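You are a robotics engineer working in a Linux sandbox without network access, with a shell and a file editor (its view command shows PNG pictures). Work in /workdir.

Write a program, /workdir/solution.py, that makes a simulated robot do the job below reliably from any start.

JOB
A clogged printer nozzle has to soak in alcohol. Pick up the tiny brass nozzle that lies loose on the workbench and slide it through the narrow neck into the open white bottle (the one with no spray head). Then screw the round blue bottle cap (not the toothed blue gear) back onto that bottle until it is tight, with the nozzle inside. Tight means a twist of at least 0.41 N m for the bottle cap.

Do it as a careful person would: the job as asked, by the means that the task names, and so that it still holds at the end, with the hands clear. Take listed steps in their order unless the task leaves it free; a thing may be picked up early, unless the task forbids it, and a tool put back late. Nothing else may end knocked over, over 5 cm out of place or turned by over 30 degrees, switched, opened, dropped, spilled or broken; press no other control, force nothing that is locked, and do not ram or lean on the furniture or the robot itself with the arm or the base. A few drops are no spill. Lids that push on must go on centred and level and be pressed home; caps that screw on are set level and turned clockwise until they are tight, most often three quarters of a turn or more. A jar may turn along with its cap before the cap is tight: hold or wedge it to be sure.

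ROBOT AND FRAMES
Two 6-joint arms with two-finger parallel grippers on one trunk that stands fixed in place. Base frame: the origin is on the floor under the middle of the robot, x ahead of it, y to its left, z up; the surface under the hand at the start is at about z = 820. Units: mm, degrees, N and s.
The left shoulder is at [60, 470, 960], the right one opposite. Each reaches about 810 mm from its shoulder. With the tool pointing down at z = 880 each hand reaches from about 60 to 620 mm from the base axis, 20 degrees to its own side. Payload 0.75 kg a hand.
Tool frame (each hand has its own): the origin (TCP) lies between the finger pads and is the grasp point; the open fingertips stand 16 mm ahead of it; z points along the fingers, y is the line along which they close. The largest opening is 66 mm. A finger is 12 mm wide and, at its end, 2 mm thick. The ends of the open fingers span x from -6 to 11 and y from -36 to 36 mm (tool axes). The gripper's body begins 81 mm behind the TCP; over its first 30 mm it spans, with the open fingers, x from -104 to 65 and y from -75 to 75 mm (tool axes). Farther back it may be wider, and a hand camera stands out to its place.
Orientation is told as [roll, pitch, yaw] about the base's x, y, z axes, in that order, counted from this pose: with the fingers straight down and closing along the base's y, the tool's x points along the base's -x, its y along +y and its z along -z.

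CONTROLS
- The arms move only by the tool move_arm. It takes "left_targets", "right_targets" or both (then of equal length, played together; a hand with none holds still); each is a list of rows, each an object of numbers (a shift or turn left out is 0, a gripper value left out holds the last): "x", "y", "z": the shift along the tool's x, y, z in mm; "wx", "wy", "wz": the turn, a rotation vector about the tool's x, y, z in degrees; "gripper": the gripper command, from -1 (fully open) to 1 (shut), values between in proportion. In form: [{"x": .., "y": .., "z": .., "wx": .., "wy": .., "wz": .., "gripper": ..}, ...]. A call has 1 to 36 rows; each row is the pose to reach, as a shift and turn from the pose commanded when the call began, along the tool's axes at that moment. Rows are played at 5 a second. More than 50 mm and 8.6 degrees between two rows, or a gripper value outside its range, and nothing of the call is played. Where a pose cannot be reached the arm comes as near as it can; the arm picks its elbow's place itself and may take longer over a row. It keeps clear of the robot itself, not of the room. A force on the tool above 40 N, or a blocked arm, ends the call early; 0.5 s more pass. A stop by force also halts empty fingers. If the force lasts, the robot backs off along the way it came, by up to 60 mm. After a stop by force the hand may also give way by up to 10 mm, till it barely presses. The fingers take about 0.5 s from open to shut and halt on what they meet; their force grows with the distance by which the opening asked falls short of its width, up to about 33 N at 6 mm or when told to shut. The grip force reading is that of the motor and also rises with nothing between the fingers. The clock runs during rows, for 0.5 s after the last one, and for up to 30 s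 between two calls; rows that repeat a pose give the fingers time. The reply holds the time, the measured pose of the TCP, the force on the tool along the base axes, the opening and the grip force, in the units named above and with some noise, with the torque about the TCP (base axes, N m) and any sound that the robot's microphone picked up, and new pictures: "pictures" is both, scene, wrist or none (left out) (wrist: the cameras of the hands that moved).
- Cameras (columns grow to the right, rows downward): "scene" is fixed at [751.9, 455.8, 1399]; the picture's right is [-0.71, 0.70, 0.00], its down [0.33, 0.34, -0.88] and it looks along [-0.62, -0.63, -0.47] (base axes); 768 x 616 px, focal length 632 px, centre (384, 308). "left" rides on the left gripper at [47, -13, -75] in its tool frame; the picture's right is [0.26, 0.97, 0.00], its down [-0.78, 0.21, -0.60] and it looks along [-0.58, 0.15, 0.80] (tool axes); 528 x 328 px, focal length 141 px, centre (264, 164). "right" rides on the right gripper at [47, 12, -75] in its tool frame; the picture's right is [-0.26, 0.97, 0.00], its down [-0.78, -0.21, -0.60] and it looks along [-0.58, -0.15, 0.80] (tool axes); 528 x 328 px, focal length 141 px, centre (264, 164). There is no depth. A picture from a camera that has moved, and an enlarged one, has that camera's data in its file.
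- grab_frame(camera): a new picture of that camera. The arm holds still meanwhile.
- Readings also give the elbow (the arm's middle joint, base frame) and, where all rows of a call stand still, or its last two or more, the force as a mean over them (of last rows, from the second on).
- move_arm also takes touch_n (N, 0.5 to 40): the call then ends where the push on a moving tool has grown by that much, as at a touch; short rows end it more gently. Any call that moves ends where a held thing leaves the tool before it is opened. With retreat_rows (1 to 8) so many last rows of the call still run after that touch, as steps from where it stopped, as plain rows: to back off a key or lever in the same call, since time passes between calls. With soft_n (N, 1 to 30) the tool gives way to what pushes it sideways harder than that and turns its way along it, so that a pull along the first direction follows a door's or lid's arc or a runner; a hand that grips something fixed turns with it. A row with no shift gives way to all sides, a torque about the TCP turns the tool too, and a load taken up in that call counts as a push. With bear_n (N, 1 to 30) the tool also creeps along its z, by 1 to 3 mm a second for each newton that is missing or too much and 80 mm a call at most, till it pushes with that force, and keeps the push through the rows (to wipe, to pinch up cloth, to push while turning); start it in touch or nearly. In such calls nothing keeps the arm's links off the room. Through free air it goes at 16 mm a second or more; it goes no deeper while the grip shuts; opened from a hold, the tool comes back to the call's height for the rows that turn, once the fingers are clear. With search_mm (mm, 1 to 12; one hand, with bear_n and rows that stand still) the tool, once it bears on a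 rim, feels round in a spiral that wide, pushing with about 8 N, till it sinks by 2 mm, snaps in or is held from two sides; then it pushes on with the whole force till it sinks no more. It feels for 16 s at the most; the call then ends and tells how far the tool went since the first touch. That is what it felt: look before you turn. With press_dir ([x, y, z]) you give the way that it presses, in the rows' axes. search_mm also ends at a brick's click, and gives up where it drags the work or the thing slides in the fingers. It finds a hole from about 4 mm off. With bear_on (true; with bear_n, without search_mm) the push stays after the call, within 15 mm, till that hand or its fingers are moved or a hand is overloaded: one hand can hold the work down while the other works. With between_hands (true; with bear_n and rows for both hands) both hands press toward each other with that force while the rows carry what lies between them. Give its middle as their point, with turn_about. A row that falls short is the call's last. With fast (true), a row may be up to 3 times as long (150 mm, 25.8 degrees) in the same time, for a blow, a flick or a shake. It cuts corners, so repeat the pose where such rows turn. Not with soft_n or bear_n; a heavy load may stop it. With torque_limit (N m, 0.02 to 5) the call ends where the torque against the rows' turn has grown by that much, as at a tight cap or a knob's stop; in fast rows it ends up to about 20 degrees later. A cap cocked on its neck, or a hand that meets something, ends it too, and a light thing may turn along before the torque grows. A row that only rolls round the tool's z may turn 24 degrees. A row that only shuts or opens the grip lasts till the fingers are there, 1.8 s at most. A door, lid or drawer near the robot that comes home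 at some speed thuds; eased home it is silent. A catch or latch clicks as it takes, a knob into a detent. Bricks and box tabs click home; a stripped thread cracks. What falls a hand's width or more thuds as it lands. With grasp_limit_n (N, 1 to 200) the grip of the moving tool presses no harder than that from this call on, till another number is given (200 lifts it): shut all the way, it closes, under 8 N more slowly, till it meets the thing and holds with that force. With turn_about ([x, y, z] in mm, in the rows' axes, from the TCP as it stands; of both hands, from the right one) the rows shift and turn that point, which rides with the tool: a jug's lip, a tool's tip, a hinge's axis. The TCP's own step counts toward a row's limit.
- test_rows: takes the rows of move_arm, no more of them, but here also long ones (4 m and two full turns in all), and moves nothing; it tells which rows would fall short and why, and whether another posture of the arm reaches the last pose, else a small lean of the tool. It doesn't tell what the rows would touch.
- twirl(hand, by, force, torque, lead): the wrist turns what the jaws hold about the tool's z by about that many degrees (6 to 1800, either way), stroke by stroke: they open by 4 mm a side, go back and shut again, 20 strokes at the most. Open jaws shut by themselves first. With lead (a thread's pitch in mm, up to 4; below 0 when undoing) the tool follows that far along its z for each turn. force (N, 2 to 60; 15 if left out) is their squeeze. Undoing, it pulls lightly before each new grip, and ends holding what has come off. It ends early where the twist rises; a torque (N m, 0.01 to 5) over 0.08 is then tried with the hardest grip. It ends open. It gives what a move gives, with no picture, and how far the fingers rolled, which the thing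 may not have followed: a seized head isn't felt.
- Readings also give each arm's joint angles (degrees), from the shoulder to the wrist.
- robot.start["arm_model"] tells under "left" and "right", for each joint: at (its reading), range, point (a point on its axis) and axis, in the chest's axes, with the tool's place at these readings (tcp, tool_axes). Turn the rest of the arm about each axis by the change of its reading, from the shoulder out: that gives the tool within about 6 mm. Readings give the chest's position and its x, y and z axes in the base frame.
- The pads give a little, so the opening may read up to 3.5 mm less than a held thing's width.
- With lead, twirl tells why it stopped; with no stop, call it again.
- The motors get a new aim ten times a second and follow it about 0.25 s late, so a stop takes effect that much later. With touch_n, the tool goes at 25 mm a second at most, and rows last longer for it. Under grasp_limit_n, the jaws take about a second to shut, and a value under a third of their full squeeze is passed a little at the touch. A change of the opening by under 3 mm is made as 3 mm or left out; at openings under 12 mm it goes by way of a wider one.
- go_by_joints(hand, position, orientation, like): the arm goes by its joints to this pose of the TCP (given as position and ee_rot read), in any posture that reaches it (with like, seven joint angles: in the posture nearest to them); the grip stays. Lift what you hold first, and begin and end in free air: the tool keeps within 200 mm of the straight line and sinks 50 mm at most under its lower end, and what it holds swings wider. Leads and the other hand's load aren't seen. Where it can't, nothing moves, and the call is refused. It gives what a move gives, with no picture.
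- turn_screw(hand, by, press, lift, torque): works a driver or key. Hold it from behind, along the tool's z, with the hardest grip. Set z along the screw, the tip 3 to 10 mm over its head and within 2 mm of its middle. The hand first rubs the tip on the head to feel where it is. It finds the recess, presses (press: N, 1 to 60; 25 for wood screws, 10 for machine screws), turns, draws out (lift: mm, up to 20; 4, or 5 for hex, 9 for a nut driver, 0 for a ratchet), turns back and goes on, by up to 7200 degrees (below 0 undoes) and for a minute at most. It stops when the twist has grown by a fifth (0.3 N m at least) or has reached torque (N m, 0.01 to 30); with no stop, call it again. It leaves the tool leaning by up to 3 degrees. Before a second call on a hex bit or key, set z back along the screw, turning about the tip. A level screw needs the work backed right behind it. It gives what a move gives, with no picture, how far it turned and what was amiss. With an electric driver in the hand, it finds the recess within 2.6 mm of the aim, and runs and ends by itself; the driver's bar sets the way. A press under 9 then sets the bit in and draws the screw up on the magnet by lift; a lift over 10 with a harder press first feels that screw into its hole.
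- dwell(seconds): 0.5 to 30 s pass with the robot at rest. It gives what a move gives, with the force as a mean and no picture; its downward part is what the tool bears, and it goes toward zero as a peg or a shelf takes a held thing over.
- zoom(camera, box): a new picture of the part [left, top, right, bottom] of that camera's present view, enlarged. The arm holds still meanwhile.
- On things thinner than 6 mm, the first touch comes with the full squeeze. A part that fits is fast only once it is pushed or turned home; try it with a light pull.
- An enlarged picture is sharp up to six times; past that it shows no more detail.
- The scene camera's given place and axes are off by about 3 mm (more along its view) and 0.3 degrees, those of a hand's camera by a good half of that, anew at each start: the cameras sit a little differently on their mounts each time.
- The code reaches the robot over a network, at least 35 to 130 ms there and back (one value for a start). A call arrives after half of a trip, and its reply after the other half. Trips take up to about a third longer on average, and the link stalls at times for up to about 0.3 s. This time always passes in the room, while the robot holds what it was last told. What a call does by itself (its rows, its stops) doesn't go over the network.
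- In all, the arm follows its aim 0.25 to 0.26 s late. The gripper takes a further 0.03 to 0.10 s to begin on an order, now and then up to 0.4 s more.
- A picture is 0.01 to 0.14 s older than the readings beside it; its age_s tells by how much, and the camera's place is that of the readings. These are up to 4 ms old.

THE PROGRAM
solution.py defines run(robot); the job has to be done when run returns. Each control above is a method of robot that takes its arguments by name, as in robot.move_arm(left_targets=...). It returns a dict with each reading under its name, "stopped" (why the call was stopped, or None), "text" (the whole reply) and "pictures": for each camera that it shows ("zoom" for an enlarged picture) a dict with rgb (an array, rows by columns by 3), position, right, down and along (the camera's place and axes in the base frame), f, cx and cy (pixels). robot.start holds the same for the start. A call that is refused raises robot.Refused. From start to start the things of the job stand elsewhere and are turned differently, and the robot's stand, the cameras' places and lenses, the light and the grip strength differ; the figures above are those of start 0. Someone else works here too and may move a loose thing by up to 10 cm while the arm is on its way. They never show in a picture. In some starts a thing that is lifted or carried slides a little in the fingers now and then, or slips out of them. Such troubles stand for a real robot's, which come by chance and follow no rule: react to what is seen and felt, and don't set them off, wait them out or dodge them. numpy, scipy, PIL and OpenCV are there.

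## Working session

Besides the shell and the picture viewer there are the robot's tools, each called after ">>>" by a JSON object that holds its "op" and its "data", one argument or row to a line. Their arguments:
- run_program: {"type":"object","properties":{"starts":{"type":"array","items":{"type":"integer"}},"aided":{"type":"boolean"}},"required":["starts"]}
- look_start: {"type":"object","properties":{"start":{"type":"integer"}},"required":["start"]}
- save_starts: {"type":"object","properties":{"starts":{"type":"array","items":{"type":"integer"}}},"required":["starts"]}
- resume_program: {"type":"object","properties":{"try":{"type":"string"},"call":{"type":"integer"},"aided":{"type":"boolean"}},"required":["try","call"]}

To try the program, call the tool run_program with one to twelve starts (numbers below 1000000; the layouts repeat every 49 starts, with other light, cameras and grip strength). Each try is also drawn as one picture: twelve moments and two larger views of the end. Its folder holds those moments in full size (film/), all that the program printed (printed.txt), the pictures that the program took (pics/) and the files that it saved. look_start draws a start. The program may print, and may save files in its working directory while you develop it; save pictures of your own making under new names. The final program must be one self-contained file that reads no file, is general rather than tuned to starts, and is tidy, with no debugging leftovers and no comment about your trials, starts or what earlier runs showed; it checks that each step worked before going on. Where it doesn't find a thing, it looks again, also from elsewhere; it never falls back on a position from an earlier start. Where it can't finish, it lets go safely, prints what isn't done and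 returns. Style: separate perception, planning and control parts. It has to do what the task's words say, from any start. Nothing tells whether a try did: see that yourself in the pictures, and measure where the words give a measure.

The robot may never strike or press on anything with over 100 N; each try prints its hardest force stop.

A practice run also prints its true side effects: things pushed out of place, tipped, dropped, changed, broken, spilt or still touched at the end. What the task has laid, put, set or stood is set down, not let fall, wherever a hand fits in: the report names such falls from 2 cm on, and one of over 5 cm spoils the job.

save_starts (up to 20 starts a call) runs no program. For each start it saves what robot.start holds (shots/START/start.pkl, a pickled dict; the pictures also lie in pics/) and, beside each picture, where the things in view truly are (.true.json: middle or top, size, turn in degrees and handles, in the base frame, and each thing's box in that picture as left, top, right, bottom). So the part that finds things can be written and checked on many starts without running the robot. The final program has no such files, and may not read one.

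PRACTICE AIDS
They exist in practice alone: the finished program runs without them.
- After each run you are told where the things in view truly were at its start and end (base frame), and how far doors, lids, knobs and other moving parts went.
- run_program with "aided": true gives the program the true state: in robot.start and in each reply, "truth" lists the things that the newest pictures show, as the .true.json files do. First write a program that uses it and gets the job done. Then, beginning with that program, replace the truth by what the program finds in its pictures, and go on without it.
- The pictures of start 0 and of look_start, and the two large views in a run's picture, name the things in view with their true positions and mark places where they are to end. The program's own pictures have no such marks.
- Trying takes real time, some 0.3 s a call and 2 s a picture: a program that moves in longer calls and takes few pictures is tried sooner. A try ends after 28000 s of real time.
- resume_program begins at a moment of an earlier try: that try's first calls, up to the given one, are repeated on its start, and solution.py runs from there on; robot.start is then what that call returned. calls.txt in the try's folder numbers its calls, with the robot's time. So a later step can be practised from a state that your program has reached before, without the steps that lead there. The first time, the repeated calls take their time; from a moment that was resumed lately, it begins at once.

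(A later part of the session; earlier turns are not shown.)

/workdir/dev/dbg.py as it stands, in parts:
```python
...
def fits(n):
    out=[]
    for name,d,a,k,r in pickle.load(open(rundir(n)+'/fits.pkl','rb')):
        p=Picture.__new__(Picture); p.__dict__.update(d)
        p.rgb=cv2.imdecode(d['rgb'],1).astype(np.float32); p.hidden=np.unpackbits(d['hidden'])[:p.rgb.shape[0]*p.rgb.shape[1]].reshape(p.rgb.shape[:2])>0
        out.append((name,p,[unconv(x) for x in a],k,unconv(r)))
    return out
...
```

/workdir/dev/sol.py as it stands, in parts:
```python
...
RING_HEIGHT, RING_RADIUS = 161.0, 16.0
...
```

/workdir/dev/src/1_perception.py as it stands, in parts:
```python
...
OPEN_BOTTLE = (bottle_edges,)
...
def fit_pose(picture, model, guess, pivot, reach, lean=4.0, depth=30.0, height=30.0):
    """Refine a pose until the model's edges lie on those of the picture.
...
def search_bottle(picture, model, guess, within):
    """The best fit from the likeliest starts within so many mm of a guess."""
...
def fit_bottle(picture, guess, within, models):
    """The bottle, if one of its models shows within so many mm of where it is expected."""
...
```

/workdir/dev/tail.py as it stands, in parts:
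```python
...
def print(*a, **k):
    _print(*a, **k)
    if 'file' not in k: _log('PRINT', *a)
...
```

View /workdir/dev/m1.png

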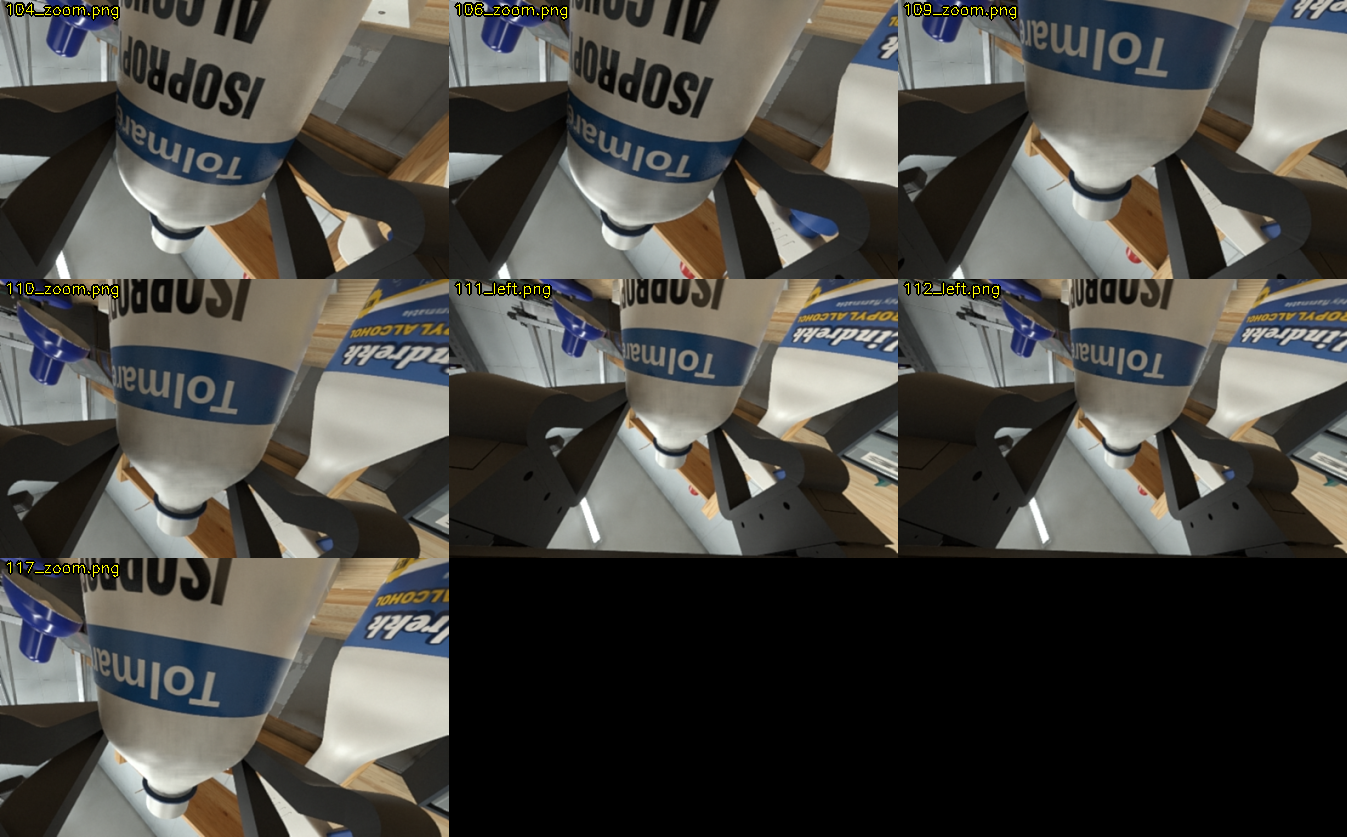

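```bash
cd /workdir/dev; cat dbg.py | head -80; grep -n "def fit_bottle" -A48 src/1_perception.py
```

```text
import sys; sys.path.insert(0,'/workdir/dev')
import numpy as np, cv2, pickle, json, glob
import sol
from sol import *
from mont import mont
np.set_printoptions(precision=2,suppress=True,linewidth=200)
def start(i):
    s=pickle.load(open(f'/workdir/shots/{i}/start.pkl','rb')); T={}
    for c in ['scene','left','right']:
        for t in json.load(open(f'/workdir/shots/{i}/pics/000_{c}.true.json'))['things']: T.setdefault(t['name'],t)
    return s,T
def loadpic(path):
    p=json.load(open(path[:-4]+'.json')); p['rgb']=cv2.imread(path)[:,:,::-1].copy(); return p
def rundir(n):
    n=str(n)
    if '_' in n: a,b=n.split('_'); return '/workdir/runs/%03d_start%s'%(int(a),b)
    return glob.glob('/workdir/runs/%03d_*'%int(n))[0]
def unconv(x):
    if isinstance(x,tuple) and x and x[0]=='Pose': return Pose(*x[1:])
    if isinstance(x,tuple) and x and x[0]=='Tool': return Tool(*x[1:])
    if isinstance(x,str) and x=='capped_bottle_edges': return CAPPED_BOTTLE
    if isinstance(x,str) and x=='bottle_edges': return OPEN_BOTTLE
    if isinstance(x,str) and hasattr(sol,x): return getattr(sol,x)
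    return x
def fits(n):
    out=[]
    for name,d,a,k,r in pickle.load(open(rundir(n)+'/fits.pkl','rb')):
        p=Picture.__new__(Picture); p.__dict__.update(d)
        p.rgb=cv2.imdecode(d['rgb'],1).astype(np.float32); p.hidden=np.unpackbits(d['hidden'])[:p.rgb.shape[0]*p.rgb.shape[1]].reshape(p.rgb.shape[:2])>0
        out.append((name,p,[unconv(x) for x in a],k,unconv(r)))
    return out
def overlay(pic, items, size=520, box=None, whole=False, dots=True):
    allp=[]
    for m,pose in items:
        points,normals,kinds=placed_edges(pic.eye,m,pose); sh=pic.shows(pic.project(points),3)
        allp.append((points[sh],normals[sh],kinds[sh],pic.project(points[sh])))
    P=np.vstack([a[3] for a in allp]) if allp else np.zeros((0,2))
    if box is None:
        if len(P)==0 or whole: P=np.array([[0,0],pic.size-1.]); f=0.5
        else: f=0.62
        lo,hi=P.min(0),P.max(0); c=(lo+hi)/2; h=max((hi-lo).max()*f,12)
    else: c,h=np.array(box[:2]),box[2]
    k=size/(2*h)
    M=np.array([[k,0,size/2-k*c[0]],[0,k,size/2-k*c[1]]])
    rgb=pic.rgb.copy(); edge=pic.hidden^ndimage.binary_erosion(pic.hidden,border_value=1); rgb[edge]=(255,0,255)
    im=cv2.warpAffine(np.ascontiguousarray(rgb[:,:,::-1]).astype(np.uint8),M,(size,size),flags=cv2.INTER_CUBIC)
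    for (m,pose),(points,normals,kinds,pixels) in zip(items,allp):
        if len(points)==0 or not dots: continue
        fin=max(2.0,0.6*float(pic.scale(pose.foot)))
        f,w=measure_edges(pic,pixels,across_picture(pic,points,normals)[0],kinds,fin)
        for p,a,b in zip(pixels,f,w):
            u=M@np.r_[p,1]
            col=(0,255,0) if b>0.3 and abs(a)<0.55*fin else ((0,200,255) if b>0.3 else (0,0,255))
            cv2.circle(im,(int(u[0]*8),int(u[1]*8)),10,col,-1,cv2.LINE_AA,3)
    return im
def nz_edges(eye):
    p=np.vstack(NOZZLE_PARTS); return edges_of(p,p*[1,1,0],BRASS_EDGE)
def items(f):
    name,p,a,k,r=f
    if name=='camera_offset': return []
    if name=='fit_bottle': return [(a[2][0] if isinstance(a[2],tuple) else a[2],r if r is not None else a[0])]
    if name=='fit_cap': return [(cap_edges,r if r is not None else a[0])]
    if name=='fit_nozzle': return [(nz_edges,r if r is not None else a[0])]
    if name.startswith('fit_held_'): return [(nz_edges if 'nozzle' in name else held_cap_edges,a[0].holding(r if r is not None else a[1]))]
    if name=='cap_depth': return [(held_cap_edges,Pose(a[0].at(178-(r if r is not None else 12)),a[0].axis))]
    return []
def show(F,idx,size=420,cols=3,whole=False,out='/workdir/dev/m1.png',dots=True):
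    ims=[overlay(F[i][1],items(F[i]),size,whole=whole or F[i][4] is None,dots=dots) for i in idx]
    mont(ims,out,cols,labels=['%d %s %s'%(i,F[i][0],'NONE' if F[i][4] is None else '') for i in idx])
if __name__=='__main__':
    o=sys.argv[4] if len(sys.argv)>4 else ''
    show(fits(sys.argv[1]),[int(x) for x in sys.argv[2].split(',')],int(sys.argv[3]) if len(sys.argv)>3 else 420,whole='w' in o,dots='n' not in o)
483:def fit_bottle(picture, guess, within, models):
484-    """The bottle, if one of its models shows within so many mm of where it is expected."""
485-    best = fit_pose(picture, models[0], guess, RING_HEIGHT, 4.0) if within <= 4 else None
486-    if not best or best.quality < 0.65:
487-        farther = search_bottle(picture, models[0], guess, max(within, 10))
488-        best = farther if farther and (not best or farther.quality > best.quality + 0.15) else best
489-    for lean, ways, good_enough in ((3, 4, 0.85), (7, 8, 0.65)):
490-        if best and 0.2 < best.quality < good_enough:
491-            axes = [turn(leaning) @ best.axis for leaning in rings([(0, lean)], ways)]
492-            starts = [Pose(best.at(RING_HEIGHT) - RING_HEIGHT * axis, axis) for axis in axes]
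493-            best = best_fit([best, *(fit_pose(picture, models[0], start, RING_HEIGHT, 2.5) for start in starts)])
494-    best = best and best_fit([best, *(fit_pose(picture, model, best, RING_HEIGHT, 2.0) for model in models[1:])])
495-    return best if best and best.quality > 0.5 else None
496-
497-
498-def cap_guesses(picture, bench_z=BENCH_Z):
499-    """Blue patches on the bench of about the cap's size, likeliest first."""
500-    tones, found = picture.tones(), []
501-    for blob in blobs((blueness(tones) > 0.5) & (tones[..., 2] > -1.6) & ~picture.hidden, 6):
502-        middle = picture.on_level(blob.mean(axis=0), bench_z + 0.7 * CAP_HEIGHT)
503-        if not in_work_area(middle):
504-            continue
505-        guess = Pose(middle - 0.7 * CAP_HEIGHT * UP, UP)
506-        outline = picture.cover(hull_of(guess, CAP_PROFILE))
507-        common = outline[blob[:, 1], blob[:, 0]].sum()
508-        agreement = common / (outline.sum() + len(blob) - common)
509-        if agreement > 0.3 and common > 0.6 * len(blob):
510-            around = picture.cover(hull_of(guess, CAP_PROFILE, 14)) & ~picture.cover(hull_of(guess, CAP_PROFILE, 7))
511-            on_wood = woodiness(tones[around]).sum() / max(around.sum(), 1)
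512-            found.append(replace(guess, quality=agreement * (0.3 + on_wood)))
513-    return sorted(found, key=lambda pose: -pose.quality)
514-
515-
516-def nozzle_rise(axis):
517-    """How high above the bench the nozzle's middle is, standing or lying."""
518-    return NOZZLE_MIDDLE if axis[2] > 0.7 else NOZZLE_LYING
519-
520-
521-def nozzle_guesses(picture, z):
522-    """The middles of small brass patches at about a height, likeliest first."""
523-    tones, found = picture.tones(), []
524-    brass, wood, ahead = brassiness(tones), woodiness(tones), picture.on_level(picture.size / 2, z)
525-    masks = brass_masks(picture, 0.0 if ahead is None else float(picture.scale(ahead)))
526-    for blob in (blob for mask in masks for blob in blobs(mask & ~picture.hidden, 3)):
527-        pixel = blob.mean(axis=0)
528-        middle = picture.on_level(pixel, z)
529-        if not in_work_area(middle):
530-            continue
531-        scale = float(picture.scale(middle))
```

```bash
cd /workdir/dev; cat src/1_perception.py | sed -n 1,420p
```

```text
# ======================================================================================
# Perception
# ======================================================================================

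WOOD_TONE = np.array([0.36, 0.22, -0.2])
NEAREST = 25.0
MAP_AREA, MAP_SPACING = np.array([[150.0, -400.0], [650.0, 400.0]]), 6.0
BLUE_EDGE, CAP_EDGE, WHITE_EDGE, MOUTH_EDGE, SHADE_EDGE, BRASS_EDGE, FINGER_EDGE = range(7)


def raw_tones(rgb):
    """Warmth log(R/B), yellowness log(G/B) and log brightness, damped in the dark."""
    red, green, blue = np.moveaxis(np.log(rgb + 8.0), -1, 0)
    return np.stack([red - blue, green - blue, (red + green + blue) / 3], axis=-1)


def blueness(tones):
    return ramp(tones[..., 0], -0.15, -0.45)


def brassiness(tones):
    warmth, yellow = tones[..., 0], tones[..., 1]
    return ramp(yellow, 0.45, 0.8) * ramp(warmth - yellow, -0.05, 0.05) * ramp(2 * yellow - warmth, 0.1, 0.3)


def woodiness(tones):
    warmth, yellow, shade = np.moveaxis(tones, -1, 0)
    return (warmth > 0.2) & (warmth < 0.95) & (yellow < 0.6) & (warmth - yellow > -0.05) & (shade > -1.1)


def grid_on_bench(area, spacing):
    x, y = np.meshgrid(*(np.arange(low, high, spacing) for low, high in area.T))
    return np.column_stack([x.ravel(), y.ravel(), np.full(x.size, BENCH_Z)])


def sample(image, pixels):
    """Bilinear samples of an image at a two-dimensional array of pixels."""
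    pixels = np.clip(pixels, -10, 10000).astype(np.float32)
    return cv2.remap(image, pixels[..., 0], pixels[..., 1], cv2.INTER_LINEAR, borderMode=cv2.BORDER_REPLICATE)


class Lens:
    """A pinhole camera: its place, its axes as rows (right, down, along) and its pixel grid."""

    def __init__(self, eye, axes, focal, centre, size):
        self.eye, self.axes, self.focal, self.centre, self.size = eye, axes, focal, centre, size

    def project(self, points):
        local = (np.asarray(points, float) - self.eye) @ self.axes.T
        return self.centre + self.focal * local[..., :2] / np.maximum(local[..., 2:], 1e-3)

    def scale(self, points):
        """Pixels per mm at these points; nothing that matters is nearer than NEAREST."""
        return self.focal / np.maximum((np.asarray(points, float) - self.eye) @ self.axes[2], NEAREST)

    def ray(self, pixel):
        return unit(np.append((np.asarray(pixel, float) - self.centre) / self.focal, 1) @ self.axes)

    def on_level(self, pixel, z):
        """Where a pixel's ray meets a height; None if it does not go down to it."""
        ray = self.ray(pixel)
        return self.eye + ray * (z - self.eye[2]) / ray[2] if ray[2] < -0.05 else None

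    def inside(self, pixels, margin=0):
        return np.all((pixels >= margin) & (pixels <= self.size - 1 - margin), axis=-1)

    def cover(self, points):
        """The mask of pixels that the convex hull of some points covers."""
        pixels = np.clip(self.project(points), -8000, 8000)
        mask = np.zeros(self.size[::-1], np.uint8)
        cv2.fillConvexPoly(mask, cv2.convexHull((pixels * 16).astype(np.int32)), 1, shift=4)
        return mask > 0


class Picture(Lens):
    """A camera picture. Its tones are free of the camera's cast; hidden marks what is in the way."""

    def __init__(self, data, cast=None, lens=None):
        self.rgb = np.asarray(data["rgb"], np.float32)
        eye = lens.eye if lens else np.asarray(data["position"], float)
        axes = lens.axes if lens else unit([data["right"], data["down"], data["along"]])
        centre = np.array([data["cx"], data["cy"]], float) - 0.5
        super().__init__(eye, axes, float(data["f"]), centre, np.array(self.rgb.shape[1::-1]))
        self.cast = self.cast_on_bench() if cast is None else cast
        self.hidden = np.zeros(self.rgb.shape[:2], bool)

    def cast_on_bench(self):
        """The camera's colour cast and brightness, judged by how the wooden bench looks in it."""
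        pixels = self.project(grid_on_bench(np.array([[330.0, -450.0], [600.0, 450.0]]), 5.0))
        columns, rows = pixels[self.inside(pixels)].astype(int).T
        tones = raw_tones(self.rgb[rows, columns])
        wood = tones[(tones[:, 0] > 0.1) & (tones[:, 2] > 4.5)]
        return np.median(wood, axis=0) - WOOD_TONE if len(wood) > 100 else np.array([0, 0, 5.4])

    def blurred(self, sigma):
        return cv2.GaussianBlur(self.rgb, (0, 0), max(sigma, 0.5))

    def tones(self, rgb=None):
        return (raw_tones(self.blurred(0.7) if rgb is None else rgb) - self.cast).astype(np.float32)

    def shows(self, pixels, margin=0):
        columns, rows = np.moveaxis(np.clip(pixels, 0, self.size - 1).round().astype(int), -1, 0)
        return self.inside(pixels, margin) & ~self.hidden[rows, columns]

    def hide_fingers(self, tool, opening, margin):
        for side in (-1, 1):
            tip, root = np.split(finger_corners(opening, side), 2)
            back = root + (root - tip) * 0.3 + [0, side * 8, 0] * np.array([[0], [0], [1], [1]])
            self.hide(tool.point(np.vstack([tip, root, back])), margin * self.scale(tool.position))

    def hide(self, points, margin):
        free = (~self.cover(points)).astype(np.uint8)
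        self.hidden |= cv2.distanceTransform(free, cv2.DIST_L2, 3) <= margin


def rings(profile, count):
    """Evenly spaced points around each (height, radius) of a profile."""
    angles = np.linspace(0, 2 * np.pi, count, endpoint=False)
    return np.vstack([np.column_stack([radius * np.cos(angles), radius * np.sin(angles), np.full(count, height)])
                      for height, radius in profile])


def hull_of(pose, profile, margin=0.0):
    """Points on the surface of a body of revolution, grown by a margin."""
    heights = profile[:, 0] + margin * np.sign(profile[:, 0] - profile[:, 0].mean())
    return pose.foot + rings(zip(heights, profile[:, 1] + margin), 36) @ pose.frame.T


# ---- Edges that a round thing shows to an eye, in the thing's own frame ----

def edges_of(points, normals, kind, keep=True):
    """Rows of point, outward normal (across the line of sight) and kind of edge."""
    rows = np.column_stack([points, unit(normals), np.full(len(points), kind)])
    return rows[np.broadcast_to(keep, len(rows))]


def circle_edges(eye, height, radius, outward, kind, count, facing=-1.0, tube=0.0):
    """A circle's edges; outward is the (radial, axial) way from the colour named by kind."""
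    angles = np.linspace(0, 2 * np.pi, count, endpoint=False)
    radial = np.column_stack([np.cos(angles), np.sin(angles), np.zeros(count)])
    points = radial * radius + UP * height
    sight = unit(eye - points)
    normals = unit(np.cross(np.cross(UP, radial), sight))
    side = np.sum(normals * (outward[0] * radial + outward[1] * UP), axis=1)
    normals *= np.sign(side)[:, None]
    keep = (np.abs(side) > 0.1) & (np.sum(radial * sight, axis=1) > facing)
    return edges_of(points + tube * normals, normals, kind, keep)


def side_edges(eye, profile, spacing, kind):
    """The two side outlines of a body of revolution, evenly spaced as the eye sees them."""
    heights = np.linspace(profile[0, 0], profile[-1, 0], 1500)
    radii = np.interp(heights, *profile.T)
    slopes = ndimage.gaussian_filter1d(np.gradient(radii, heights), 8)
    cosines = (radii + slopes * (eye[2] - heights)) / max(length(eye[:2]), 1e-3)
    parts = []
    for sign in (-1, 1):
        angles = np.arctan2(eye[1], eye[0]) + sign * np.arccos(np.clip(cosines, -1, 1))
        radial = np.column_stack([np.cos(angles), np.sin(angles), np.zeros(len(angles))])
        points = radial * radii[:, None] + np.outer(heights, UP)
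        run = np.cumsum(np.linalg.norm(np.diff(unit(points - eye), axis=0), axis=1)) * length(points[-1] - eye)
        chosen = np.flatnonzero(np.diff(np.floor(run / spacing + 0.5), prepend=0))
        normals = radial - np.outer(slopes, UP)
        parts.append(edges_of(points[chosen], normals[chosen], kind, np.abs(cosines[chosen]) < 1))
    return np.vstack(parts)


def in_sight(points, eye, profile):
    """Which points a body of revolution does not hide from the eye."""
    probes = points[:, None] + np.geomspace(1.5, 200, 30)[:, None] * unit(eye - points)[:, None]
    radii = np.interp(probes[..., 2], *profile.T, left=0, right=0)
    return ~(np.hypot(probes[..., 0], probes[..., 1]) < radii - 0.3).any(axis=1)


def ring_edges(eye):
    """The blue ring round the neck shows its outline or, seen edge-on, the top and bottom of its front."""
    ring = partial(circle_edges, eye, RING_HEIGHT, RING_RADIUS - 1, kind=BLUE_EDGE, tube=1.0)
    if abs(eye[2] - RING_HEIGHT) < 0.15 * length(eye[:2]):
        return np.vstack([ring((0, way), count=30, facing=0.15) for way in (-1, 1)])
    return ring((1, 0), count=90 if eye[2] > RING_HEIGHT else 30)


def bottle_edges(eye):
    sides = side_edges(eye, BOTTLE_PROFILE, 2.5, WHITE_EDGE)
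    on_band = np.abs(sides[:, 2] - (BAND_TOP + BAND_BOTTOM) / 2) < (BAND_TOP - BAND_BOTTOM) / 2 + 2
    parts = [ring_edges(eye),
             circle_edges(eye, BAND_TOP, BOTTLE_RADIUS, (0, 1), BLUE_EDGE, 48, facing=0.15),
             circle_edges(eye, BAND_BOTTOM, BOTTLE_RADIUS, (0, -1), BLUE_EDGE, 48, facing=0.15),
             sides[~on_band & (np.abs(sides[:, 2] - RING_HEIGHT) > 4)]]
    if eye[2] - BOTTLE_HEIGHT > 0.15 * length(eye[:2]):
        parts.append(circle_edges(eye, BOTTLE_HEIGHT, MOUTH_RADIUS, (1, 0), MOUTH_EDGE, 60))
    edges = np.vstack(parts)
    return edges[in_sight(edges[:, :3], eye, BOTTLE_PROFILE)]


def cap_edges(eye):
    """The cap's glossy side mirrors its surroundings, so any edge may be one of the side's."""
    rim = CAP_HEIGHT - 1
    side = [side_edges(eye, CAP_PROFILE[:2], 1.5, CAP_EDGE),
            circle_edges(eye, 0, CAP_RADIUS, (0, -1), CAP_EDGE, 72, 0.03)]
    if eye[2] < rim:
        return np.vstack([*side, circle_edges(eye, rim, CAP_RADIUS - 1, (0, 1), CAP_EDGE, 72, 0.03, tube=1.0)])
    top = circle_edges(eye, rim, CAP_RADIUS - 1, (1, 0), BLUE_EDGE, 72, tube=1.0)
    return np.vstack([*side, top[top[:, :2] @ eye[:2] < CAP_RADIUS ** 2],
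                      circle_edges(eye, CAP_SHOULDER_HEIGHT, CAP_SHOULDER_RADIUS, (1, 0), SHADE_EDGE, 60, 0.15)])


def held_cap_edges(eye):
    """Away from the bench, the top may also stand against something dark or blue."""
    edges = cap_edges(eye)
    edges[edges[:, 6] == BLUE_EDGE, 6] = CAP_EDGE
    return edges


def capped_bottle_edges(depth, eye):
    seat = (BOTTLE_HEIGHT - depth) * UP
    body, cap = bottle_edges(eye), held_cap_edges(eye - seat)
    body = body[(body[:, 2] < seat[2]) & in_sight(body[:, :3] - seat, eye - seat, CAP_PROFILE)]
    cap[:, :3] += seat
    return np.vstack([body, cap[in_sight(cap[:, :3], eye, BOTTLE_PROFILE)]])


OPEN_BOTTLE = (bottle_edges,)
CAPPED_BOTTLE = tuple(partial(capped_bottle_edges, depth) for depth in np.linspace(CAP_TIGHT_DEPTH, CAP_SEAT_DEPTH, 3))


# ---- Fitting a pose to the edges in a picture ----

def edge_likeness(kind, inner, outer):
    """How well the tones on both sides of candidate edges suit a kind of edge, 0 to 1."""
    warmer, yellower, brighter = np.moveaxis(outer - inner, -1, 0)
    warmth, yellow, shade = np.moveaxis(inner, -1, 0)
    if kind == BLUE_EDGE:
        return ramp(warmer, 0.08, 0.35) * ramp(warmth, 0.25, 0.0)
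    if kind == CAP_EDGE:
        any_edge = ramp(np.abs(warmer) + np.abs(brighter), 0.05, 0.2)
        return np.maximum(edge_likeness(BLUE_EDGE, inner, outer), 0.5 * any_edge)
    if kind == WHITE_EDGE:
        white = ramp(warmth, 0.45, 0.3) * ramp(warmth, -0.35, -0.2) * ramp(shade, -1.3, -0.9)
        return ramp(np.abs(warmer) + 0.5 * np.abs(brighter), 0.04, 0.16) * white
    if kind == MOUTH_EDGE:
        return ramp(brighter, 0.04, 0.25) * ramp(np.abs(outer[..., 0] - 0.05), 0.35, 0.2) * (1 - blueness(inner))
    if kind == SHADE_EDGE:
        return ramp(-brighter, 0.03, 0.15) * blueness(inner) * ramp(outer[..., 0], 0.0, -0.2)
    if kind == BRASS_EDGE:
        return ramp(-yellower, 0.1, 0.35) * ramp(yellow, 0.35, 0.55)
    return ramp(brighter, 0.15, 0.5) * ramp(shade, -0.6, -0.9)


def likenesses(kinds, inner, outer):
    """Edge likeness for rows of candidates, each row with its own kind of edge."""
    result = np.zeros(inner.shape[:-1])
    for kind in np.unique(kinds):
        result[kinds == kind] = edge_likeness(kind, inner[kinds == kind], outer[kinds == kind])
    return result


def measure_edges(picture, pixels, directions, kinds, reach):
    """Search along each direction for the edge; gives its offset in pixels and a weight."""
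    step = max(0.5, reach / 14)
    gap = int(round(max(1.5 / step, 0.25 * reach / step, 2)))
    offsets = np.arange(-int(reach / step) - gap - 1, int(reach / step) + gap + 2) * step
    colours = sample(picture.blurred(max(0.7, 0.7 * step)), pixels[:, None] + offsets[:, None] * directions[:, None])
    tones = picture.tones(colours)
    slope = np.linalg.norm(colours[:, 2:] - colours[:, :-2], axis=-1)[:, gap - 1:1 - gap]
    likely = likenesses(kinds, tones[:, :-2 * gap], tones[:, 2 * gap:])[:, 1:-1]
    offsets = offsets[gap + 1:-gap - 1]
    left, middle, right = slope[:, :-2], slope[:, 1:-1], slope[:, 2:]
    peaks = (middle >= left) & (middle > right) & (middle > 2.0)
    scores = peaks * likely * np.sqrt(middle) * np.exp(-(offsets / reach) ** 2)
    best = np.arange(len(pixels)), scores.argmax(axis=1)
    curvature = np.minimum(left[best] - 2 * middle[best] + right[best], -1e-6)
    found = offsets[best[1]] + step * np.clip(0.5 * (left[best] - right[best]) / curvature, -1, 1)
    return found, likely[best] * (scores[best] > 0)


def placed_edges(eye, model, pose):
    """A model's edges at a pose: their points, normals and kinds."""
    frame = pose.frame
    edges = model((eye - pose.foot) @ frame)
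    return pose.foot + edges[:, :3] @ frame.T, edges[:, 3:6] @ frame.T, edges[:, 6].astype(int)


def across_picture(picture, points, normals):
    """For each edge, the way across it in the picture, and the pixels it moves per mm."""
    sight = unit(points - picture.eye)
    along = picture.project(points + np.cross(normals, sight)) - picture.project(points)
    moved = picture.project(points + normals) - picture.project(points)
    directions = unit(along[:, ::-1] * [1, -1])
    gains = np.sum(moved * directions, axis=1)
    return directions * np.sign(gains)[:, None], np.abs(gains)


def align_edges(picture, points, normals, kinds, width, levers, belief, drift):
    """One robust least-squares step that moves edges onto those of the picture.

    Levers tell how far each edge moves along its normal per unit of each unknown. Gives the
    change of the unknowns and, for each edge, whether it was found in place.
    """
    directions, gains = across_picture(picture, points, normals)
    found, weights = measure_edges(picture, picture.project(points), directions, kinds, width)
    jacobian = levers * gains[:, None]
    change = np.zeros(levers.shape[1])
    for spread in (0.7 * width, 0.4 * width, 0.25 * width, 0.25 * width):
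        misses = found - jacobian @ change
        rows = np.sqrt(weights) / (1 + (misses / spread) ** 2) / width
        change = np.linalg.lstsq(np.vstack([jacobian * rows[:, None], belief]),
                                 np.r_[found * rows, -belief @ drift], rcond=None)[0]
    return change, (weights > 0.3) & (np.abs(found - jacobian @ change) < 0.5 * width)


def search_widths(reach, scale):
    """Search widths in pixels, narrowing from a reach in mm."""
    finest = max(2.0, 0.6 * scale)
    return np.r_[np.geomspace(max(reach * scale, finest), finest, 8), finest, finest]


def fit_pose(picture, model, guess, pivot, reach, lean=4.0, depth=30.0, height=30.0):
    """Refine a pose until the model's edges lie on those of the picture.

    The search starts reach mm wide. Lean (degrees), depth (along the line of sight) and height
    tell how far the guess may be off, for the point at the pivot height. The result's quality is
    the share of the edges in view that were found in place.
    """
    pose = guess
    belief = np.zeros((8, 6))
    belief[:3, :3], belief[3:6, 3:] = np.eye(3) / 50, np.eye(3) / lean
    belief[6, :3], belief[7, :3] = unit(guess.at(pivot) - picture.eye) / depth, UP / height
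    for width in search_widths(reach, float(picture.scale(guess.at(pivot)))):
        points, normals, kinds = placed_edges(picture.eye, model, pose)
        shown = picture.shows(picture.project(points), 3)
        if shown.sum() < 10:
            return replace(pose, quality=0.0)
        points, normals, kinds = points[shown], normals[shown], kinds[shown]
        levers = np.hstack([normals, np.radians(np.cross(points - pose.at(pivot), normals))])
        drift = np.r_[pose.at(pivot) - guess.at(pivot), turn_of(swing(guess.axis, pose.axis))]
        change, in_place = align_edges(picture, points, normals, kinds, width, levers, belief, drift)
        axis = turn(change[3:]) @ pose.axis
        quality = in_place.sum() / max(len(points), 0.3 * len(shown), 25)
        pose = Pose(pose.at(pivot) + change[:3] - pivot * axis, axis, float(quality))
    return pose


def best_fit(poses):
    return max(poses, key=lambda pose: pose.quality, default=None)


def match_scores(picture, tones, model, pose, shifts, gap):
    """How well the model's edges show at each shift of a pose, 0 to 1."""
    points, normals, kinds = (part[::2] for part in placed_edges(picture.eye, model, pose))
    directions = across_picture(picture, points, normals)[0][:, None]
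    pixels = picture.project(points[:, None] + shifts)
    shown = picture.shows(pixels)
    inner, outer = sample(tones, pixels - gap * directions), sample(tones, pixels + gap * directions)
    matches = likenesses(kinds, inner, outer) * shown
    groups = [kinds == WHITE_EDGE, kinds != WHITE_EDGE]
    shares = [matches[group].sum(axis=0) / np.maximum(shown[group].sum(axis=0), 0.4 * group.sum())
              for group in groups if group.any()]
    return np.prod(np.add(shares, 0.05), axis=0) ** (1 / len(shares)) - 0.05


def peaks_of(places, scores, apart, least):
    """The best-scoring places that lie well apart, best first."""
    scores = scores.copy()
    while len(scores) and scores.max() > least:
        best = places[scores.argmax()]
        scores[np.linalg.norm(places - best, axis=1) < apart] = 0
        yield best


# ---- Fitting the nozzle to the outline of a brass patch ----

NOZZLE_PARTS = [rings(NOZZLE_PROFILE[first:first + 2], count) for first, count in ((0, 20), (2, 6), (4, 12))]


def morphed(mask, operation, radius):
    disc = cv2.getStructuringElement(cv2.MORPH_ELLIPSE, [2 * int(radius) + 1] * 2)
    return cv2.morphologyEx(mask.astype(np.uint8), operation, disc) > 0


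def brass_masks(picture, scale):
    """The brass in a picture of about so many pixels per mm: with what may be its burnt-out glints, and without."""
    red, green, blue = np.moveaxis(picture.blurred(0.7), -1, 0)
    brass = morphed(brassiness(picture.tones()) > 0.2, cv2.MORPH_OPEN, 0.25 * scale)
    glint = (green > 228) & (np.abs(red - green) < 14) & (green - blue > 25)
    glint &= ~morphed(glint, cv2.MORPH_OPEN, 3 * scale + 1) & morphed(brass, cv2.MORPH_DILATE, 3 * scale)
    masks = [brass | glint, brass] if (glint & ~brass).any() else [brass]
    return [morphed(mask, cv2.MORPH_CLOSE, 0.8 * scale) for mask in masks]


def outline_of(picture, blob, scale):
    """Points along the border of a brass patch, each set on the sharpest edge near by."""
    patch = np.zeros(picture.hidden.shape, bool)
    patch[blob[:, 1], blob[:, 0]] = True
    smooth = cv2.GaussianBlur(ndimage.binary_fill_holes(patch).astype(np.float32), (0, 0), max(0.15 * scale, 0.6))
    contours = cv2.findContours((smooth > 0.5).astype(np.uint8), cv2.RETR_EXTERNAL, cv2.CHAIN_APPROX_NONE)[0]
    border = max(contours, key=len)
    border = border[::len(border) // 100 + 1, 0]
    outward = -unit(np.stack(np.gradient(smooth)[::-1], -1)[border[:, 1], border[:, 0]])
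    found, weights = measure_edges(picture, border + 0.5 * outward, outward, np.full(len(border), BRASS_EDGE), 2.5)
    return border + outward * (0.5 + found * (weights > 0.3))[:, None]


def brass_outlines(picture, middle):
    """The outlines that the brass patch at a place may have."""
    scale = float(picture.scale(middle))
    distances = np.linalg.norm(np.indices(picture.size).T - picture.project(middle), axis=-1) / scale
    for mask in brass_masks(picture, scale):
        blob = max(blobs(mask & (distances < 22), 20 * scale ** 2), default=None,
                   key=lambda blob: (distances[blob[:, 1], blob[:, 0]] < 7).sum())
        if blob is not None and picture.inside(blob, 1).all():
            yield outline_of(picture, blob, scale)


def outside_by(pixels, corners):
    """How far each pixel lies outside the convex hull of some corners; below 0 inside."""
    hull = corners[cv2.convexHull(corners.astype(np.float32), returnPoints=False).ravel()]
    normals = unit((np.roll(hull, -1, axis=0) - hull)[:, ::-1] * [1, -1])
    return (pixels @ normals.T - np.sum(hull * normals, axis=1)).max(axis=1)
```

```bash
cd /workdir/dev; sed -n 450,496p src/1_perception.py; cat > t10.py <<'E'
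from dbg import *
F=fits('39_159')
for i in range(29,37):
    n,p,a,k,r=F[i]
    g=a[0]
    print(i,n,g.foot,np.degrees(g.axis),a[1],None if r is None else (r.foot,np.degrees(r.axis),r.quality), p.size)
    if r is None:
        b=fit_pose(p,bottle_edges,g,RING_HEIGHT,4.0); print('   direct',b.foot,np.degrees(b.axis),b.quality)
        b=search_bottle(p,bottle_edges,g,max(a[1],10)); print('   search',b and (b.foot,np.degrees(b.axis),b.quality))
        g2=F[36][4]
        b=fit_pose(p,bottle_edges,g2,RING_HEIGHT,4.0); print('   from 36',b.foot,np.degrees(b.axis),b.quality)
        for w in (25,35):
            b=fit_bottle(p,g,w,OPEN_BOTTLE); print('   within',w,b and (b.foot,np.degrees(b.axis),b.quality))
E
python t10.py
```

```text
def blobs(mask, least_area):
    """The pixels (column, row) of each connected patch of a mask."""
    labels, _ = ndimage.label(mask, np.ones((3, 3)))
    for number, window in enumerate(ndimage.find_objects(labels), 1):
        rows, columns = np.nonzero(labels[window] == number)
        if len(rows) >= least_area:
            yield np.column_stack([columns + window[1].start, rows + window[0].start])


def bottle_guesses(picture, models):
    """Places on the bench that look like the bottle, likeliest first."""
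    gap = max(1.5, 2.0 * float(picture.scale(np.array([420, 0, 950]))))
    tones = picture.tones(picture.blurred(0.5 * gap))
    shifts = grid_on_bench(np.array([[-30.0, -30.0], [30.0, 30.0]]), 3.0) * [1, 1, 0]
    middles = [foot for foot in grid_on_bench(WORK_AREA + 30, 60.0)
               if picture.inside(picture.project(foot + 140 * UP), -40)]
    feet = np.array([middle + shifts for middle in middles]).reshape(-1, 3)
    scores = np.ravel([match_scores(picture, tones, models[0], Pose(middle, UP), shifts, gap) for middle in middles])
    return [Pose(foot, UP) for foot in islice(peaks_of(feet, scores, 30, 0.2), 4)]


def search_bottle(picture, model, guess, within):
    """The best fit from the likeliest starts within so many mm of a guess."""
    sight = swing(UP, guess.at(RING_HEIGHT) - picture.eye)
    sideways, gap = np.linspace(-within, within, 21), max(1.5, within / 12 * float(picture.scale(guess.at(150))))
    shifts = np.stack(np.meshgrid(sideways, sideways, sideways[::3]), -1).reshape(-1, 3) @ sight.T
    scores = match_scores(picture, picture.tones(picture.blurred(0.5 * gap)), model, guess, shifts, gap)
    feet = islice(peaks_of(guess.foot + shifts, scores, 8, 0.12), 6)
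    return best_fit(fit_pose(picture, model, Pose(foot, guess.axis), RING_HEIGHT, 4.0) for foot in feet)


def fit_bottle(picture, guess, within, models):
    """The bottle, if one of its models shows within so many mm of where it is expected."""
    best = fit_pose(picture, models[0], guess, RING_HEIGHT, 4.0) if within <= 4 else None
    if not best or best.quality < 0.65:
        farther = search_bottle(picture, models[0], guess, max(within, 10))
        best = farther if farther and (not best or farther.quality > best.quality + 0.15) else best
    for lean, ways, good_enough in ((3, 4, 0.85), (7, 8, 0.65)):
        if best and 0.2 < best.quality < good_enough:
            axes = [turn(leaning) @ best.axis for leaning in rings([(0, lean)], ways)]
            starts = [Pose(best.at(RING_HEIGHT) - RING_HEIGHT * axis, axis) for axis in axes]
            best = best_fit([best, *(fit_pose(picture, models[0], start, RING_HEIGHT, 2.5) for start in starts)])
    best = best and best_fit([best, *(fit_pose(picture, model, best, RING_HEIGHT, 2.0) for model in models[1:])])
    return best if best and best.quality > 0.5 else None

29 fit_bottle [486.99 -39.02 825.5 ] [-7.56 -5.4  56.54] 4.0 (array([484.17, -39.8 , 826.07]), array([-7.1 , -5.22, 56.61]), 0.78125) [528 328]
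30 fit_bottle [482.47 -40.37 838.23] [-7.08 -5.42 56.6 ] 4.0 (array([484.55, -41.92, 838.47]), array([-8.19, -4.59, 56.52]), 0.8536585365853658) [528 328]
31 fit_bottle [486.11 -14.81 840.42] [-6.99 -5.01 56.65] 4.0 (array([486.09, -14.67, 840.38]), array([-6.98, -5.07, 56.64]), 0.8512396694214877) [528 328]
32 fit_bottle [486.64   9.06 853.82] [-8.11 -4.92 56.51] 4.0 None [528 328]
   direct [488.87   8.21 853.33] [-9.21 -4.83 56.34] 0.30701754385964913
   search (array([478.28,  10.23, 854.21]), array([-7.85, -4.99, 56.54]), 0.2972972972972973)
   from 36 [485.99  -1.53 827.92] [-4.76  1.03 57.09] 0.8875
   within 25 (array([485.97,  -1.54, 827.93]), array([-4.75,  1.03, 57.09]), 0.85)
   within 35 None
33 fit_bottle [486.64   9.06 826.07] [-7.1  -5.22 56.61] 4.0 None [528 328]
   direct [481.61  10.07 824.17] [-3.71 -5.84 56.88] 0.26732673267326734
   search (array([485.83,  14.37, 826.49]), array([-5.38, -4.76, 56.84]), 0.38235294117647056)
   from 36 [485.86  -1.75 827.84] [-4.73  1.12 57.09] 0.8476190476190476
   within 25 (array([485.84,  -1.74, 827.83]), array([-4.73,  1.12, 57.09]), 0.8761904761904762)
   within 35 None
34 fit_bottle [486.64   9.06 853.82] [-8.11 -4.92 56.51] 18.0 None [528 328]
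   direct [487.28   8.24 852.35] [-8.64 -4.65 56.45] 0.366412213740458
   search (array([503.06,   1.78, 846.56]), array([-7.83, -4.56, 56.57]), 0.3656716417910448)
   from 36 [485.95  -1.89 827.82] [-4.76  1.19 57.09] 0.8571428571428571
   within 25 None
   within 35 None
35 fit_bottle [486.64   9.06 826.07] [-7.1  -5.22 56.61] 18.0 None [528 328]
   direct [481.39   9.33 824.13] [-3.63 -5.54 56.91] 0.30392156862745096
   search (array([481.84,  20.37, 817.14]), array([-6.27, -5.16, 56.72]), 0.34177215189873417)
   from 36 [485.97  -1.91 827.81] [-4.77  1.2  57.08] 0.8285714285714286
   within 25 (array([486.1 ,  -1.95, 827.85]), array([-4.83,  1.22, 57.08]), 0.839622641509434)
   within 35 (array([486.11,  -1.97, 827.85]), array([-4.83,  1.23, 57.08]), 0.8301886792452831)
36 fit_bottle [496.1    2.47 826.07] [-7.1  -5.22 56.61] 4.0 (array([485.62,  -1.21, 826.41]), array([-3.9 , -2.48, 57.11]), 0.8018867924528302) [528 328]
```

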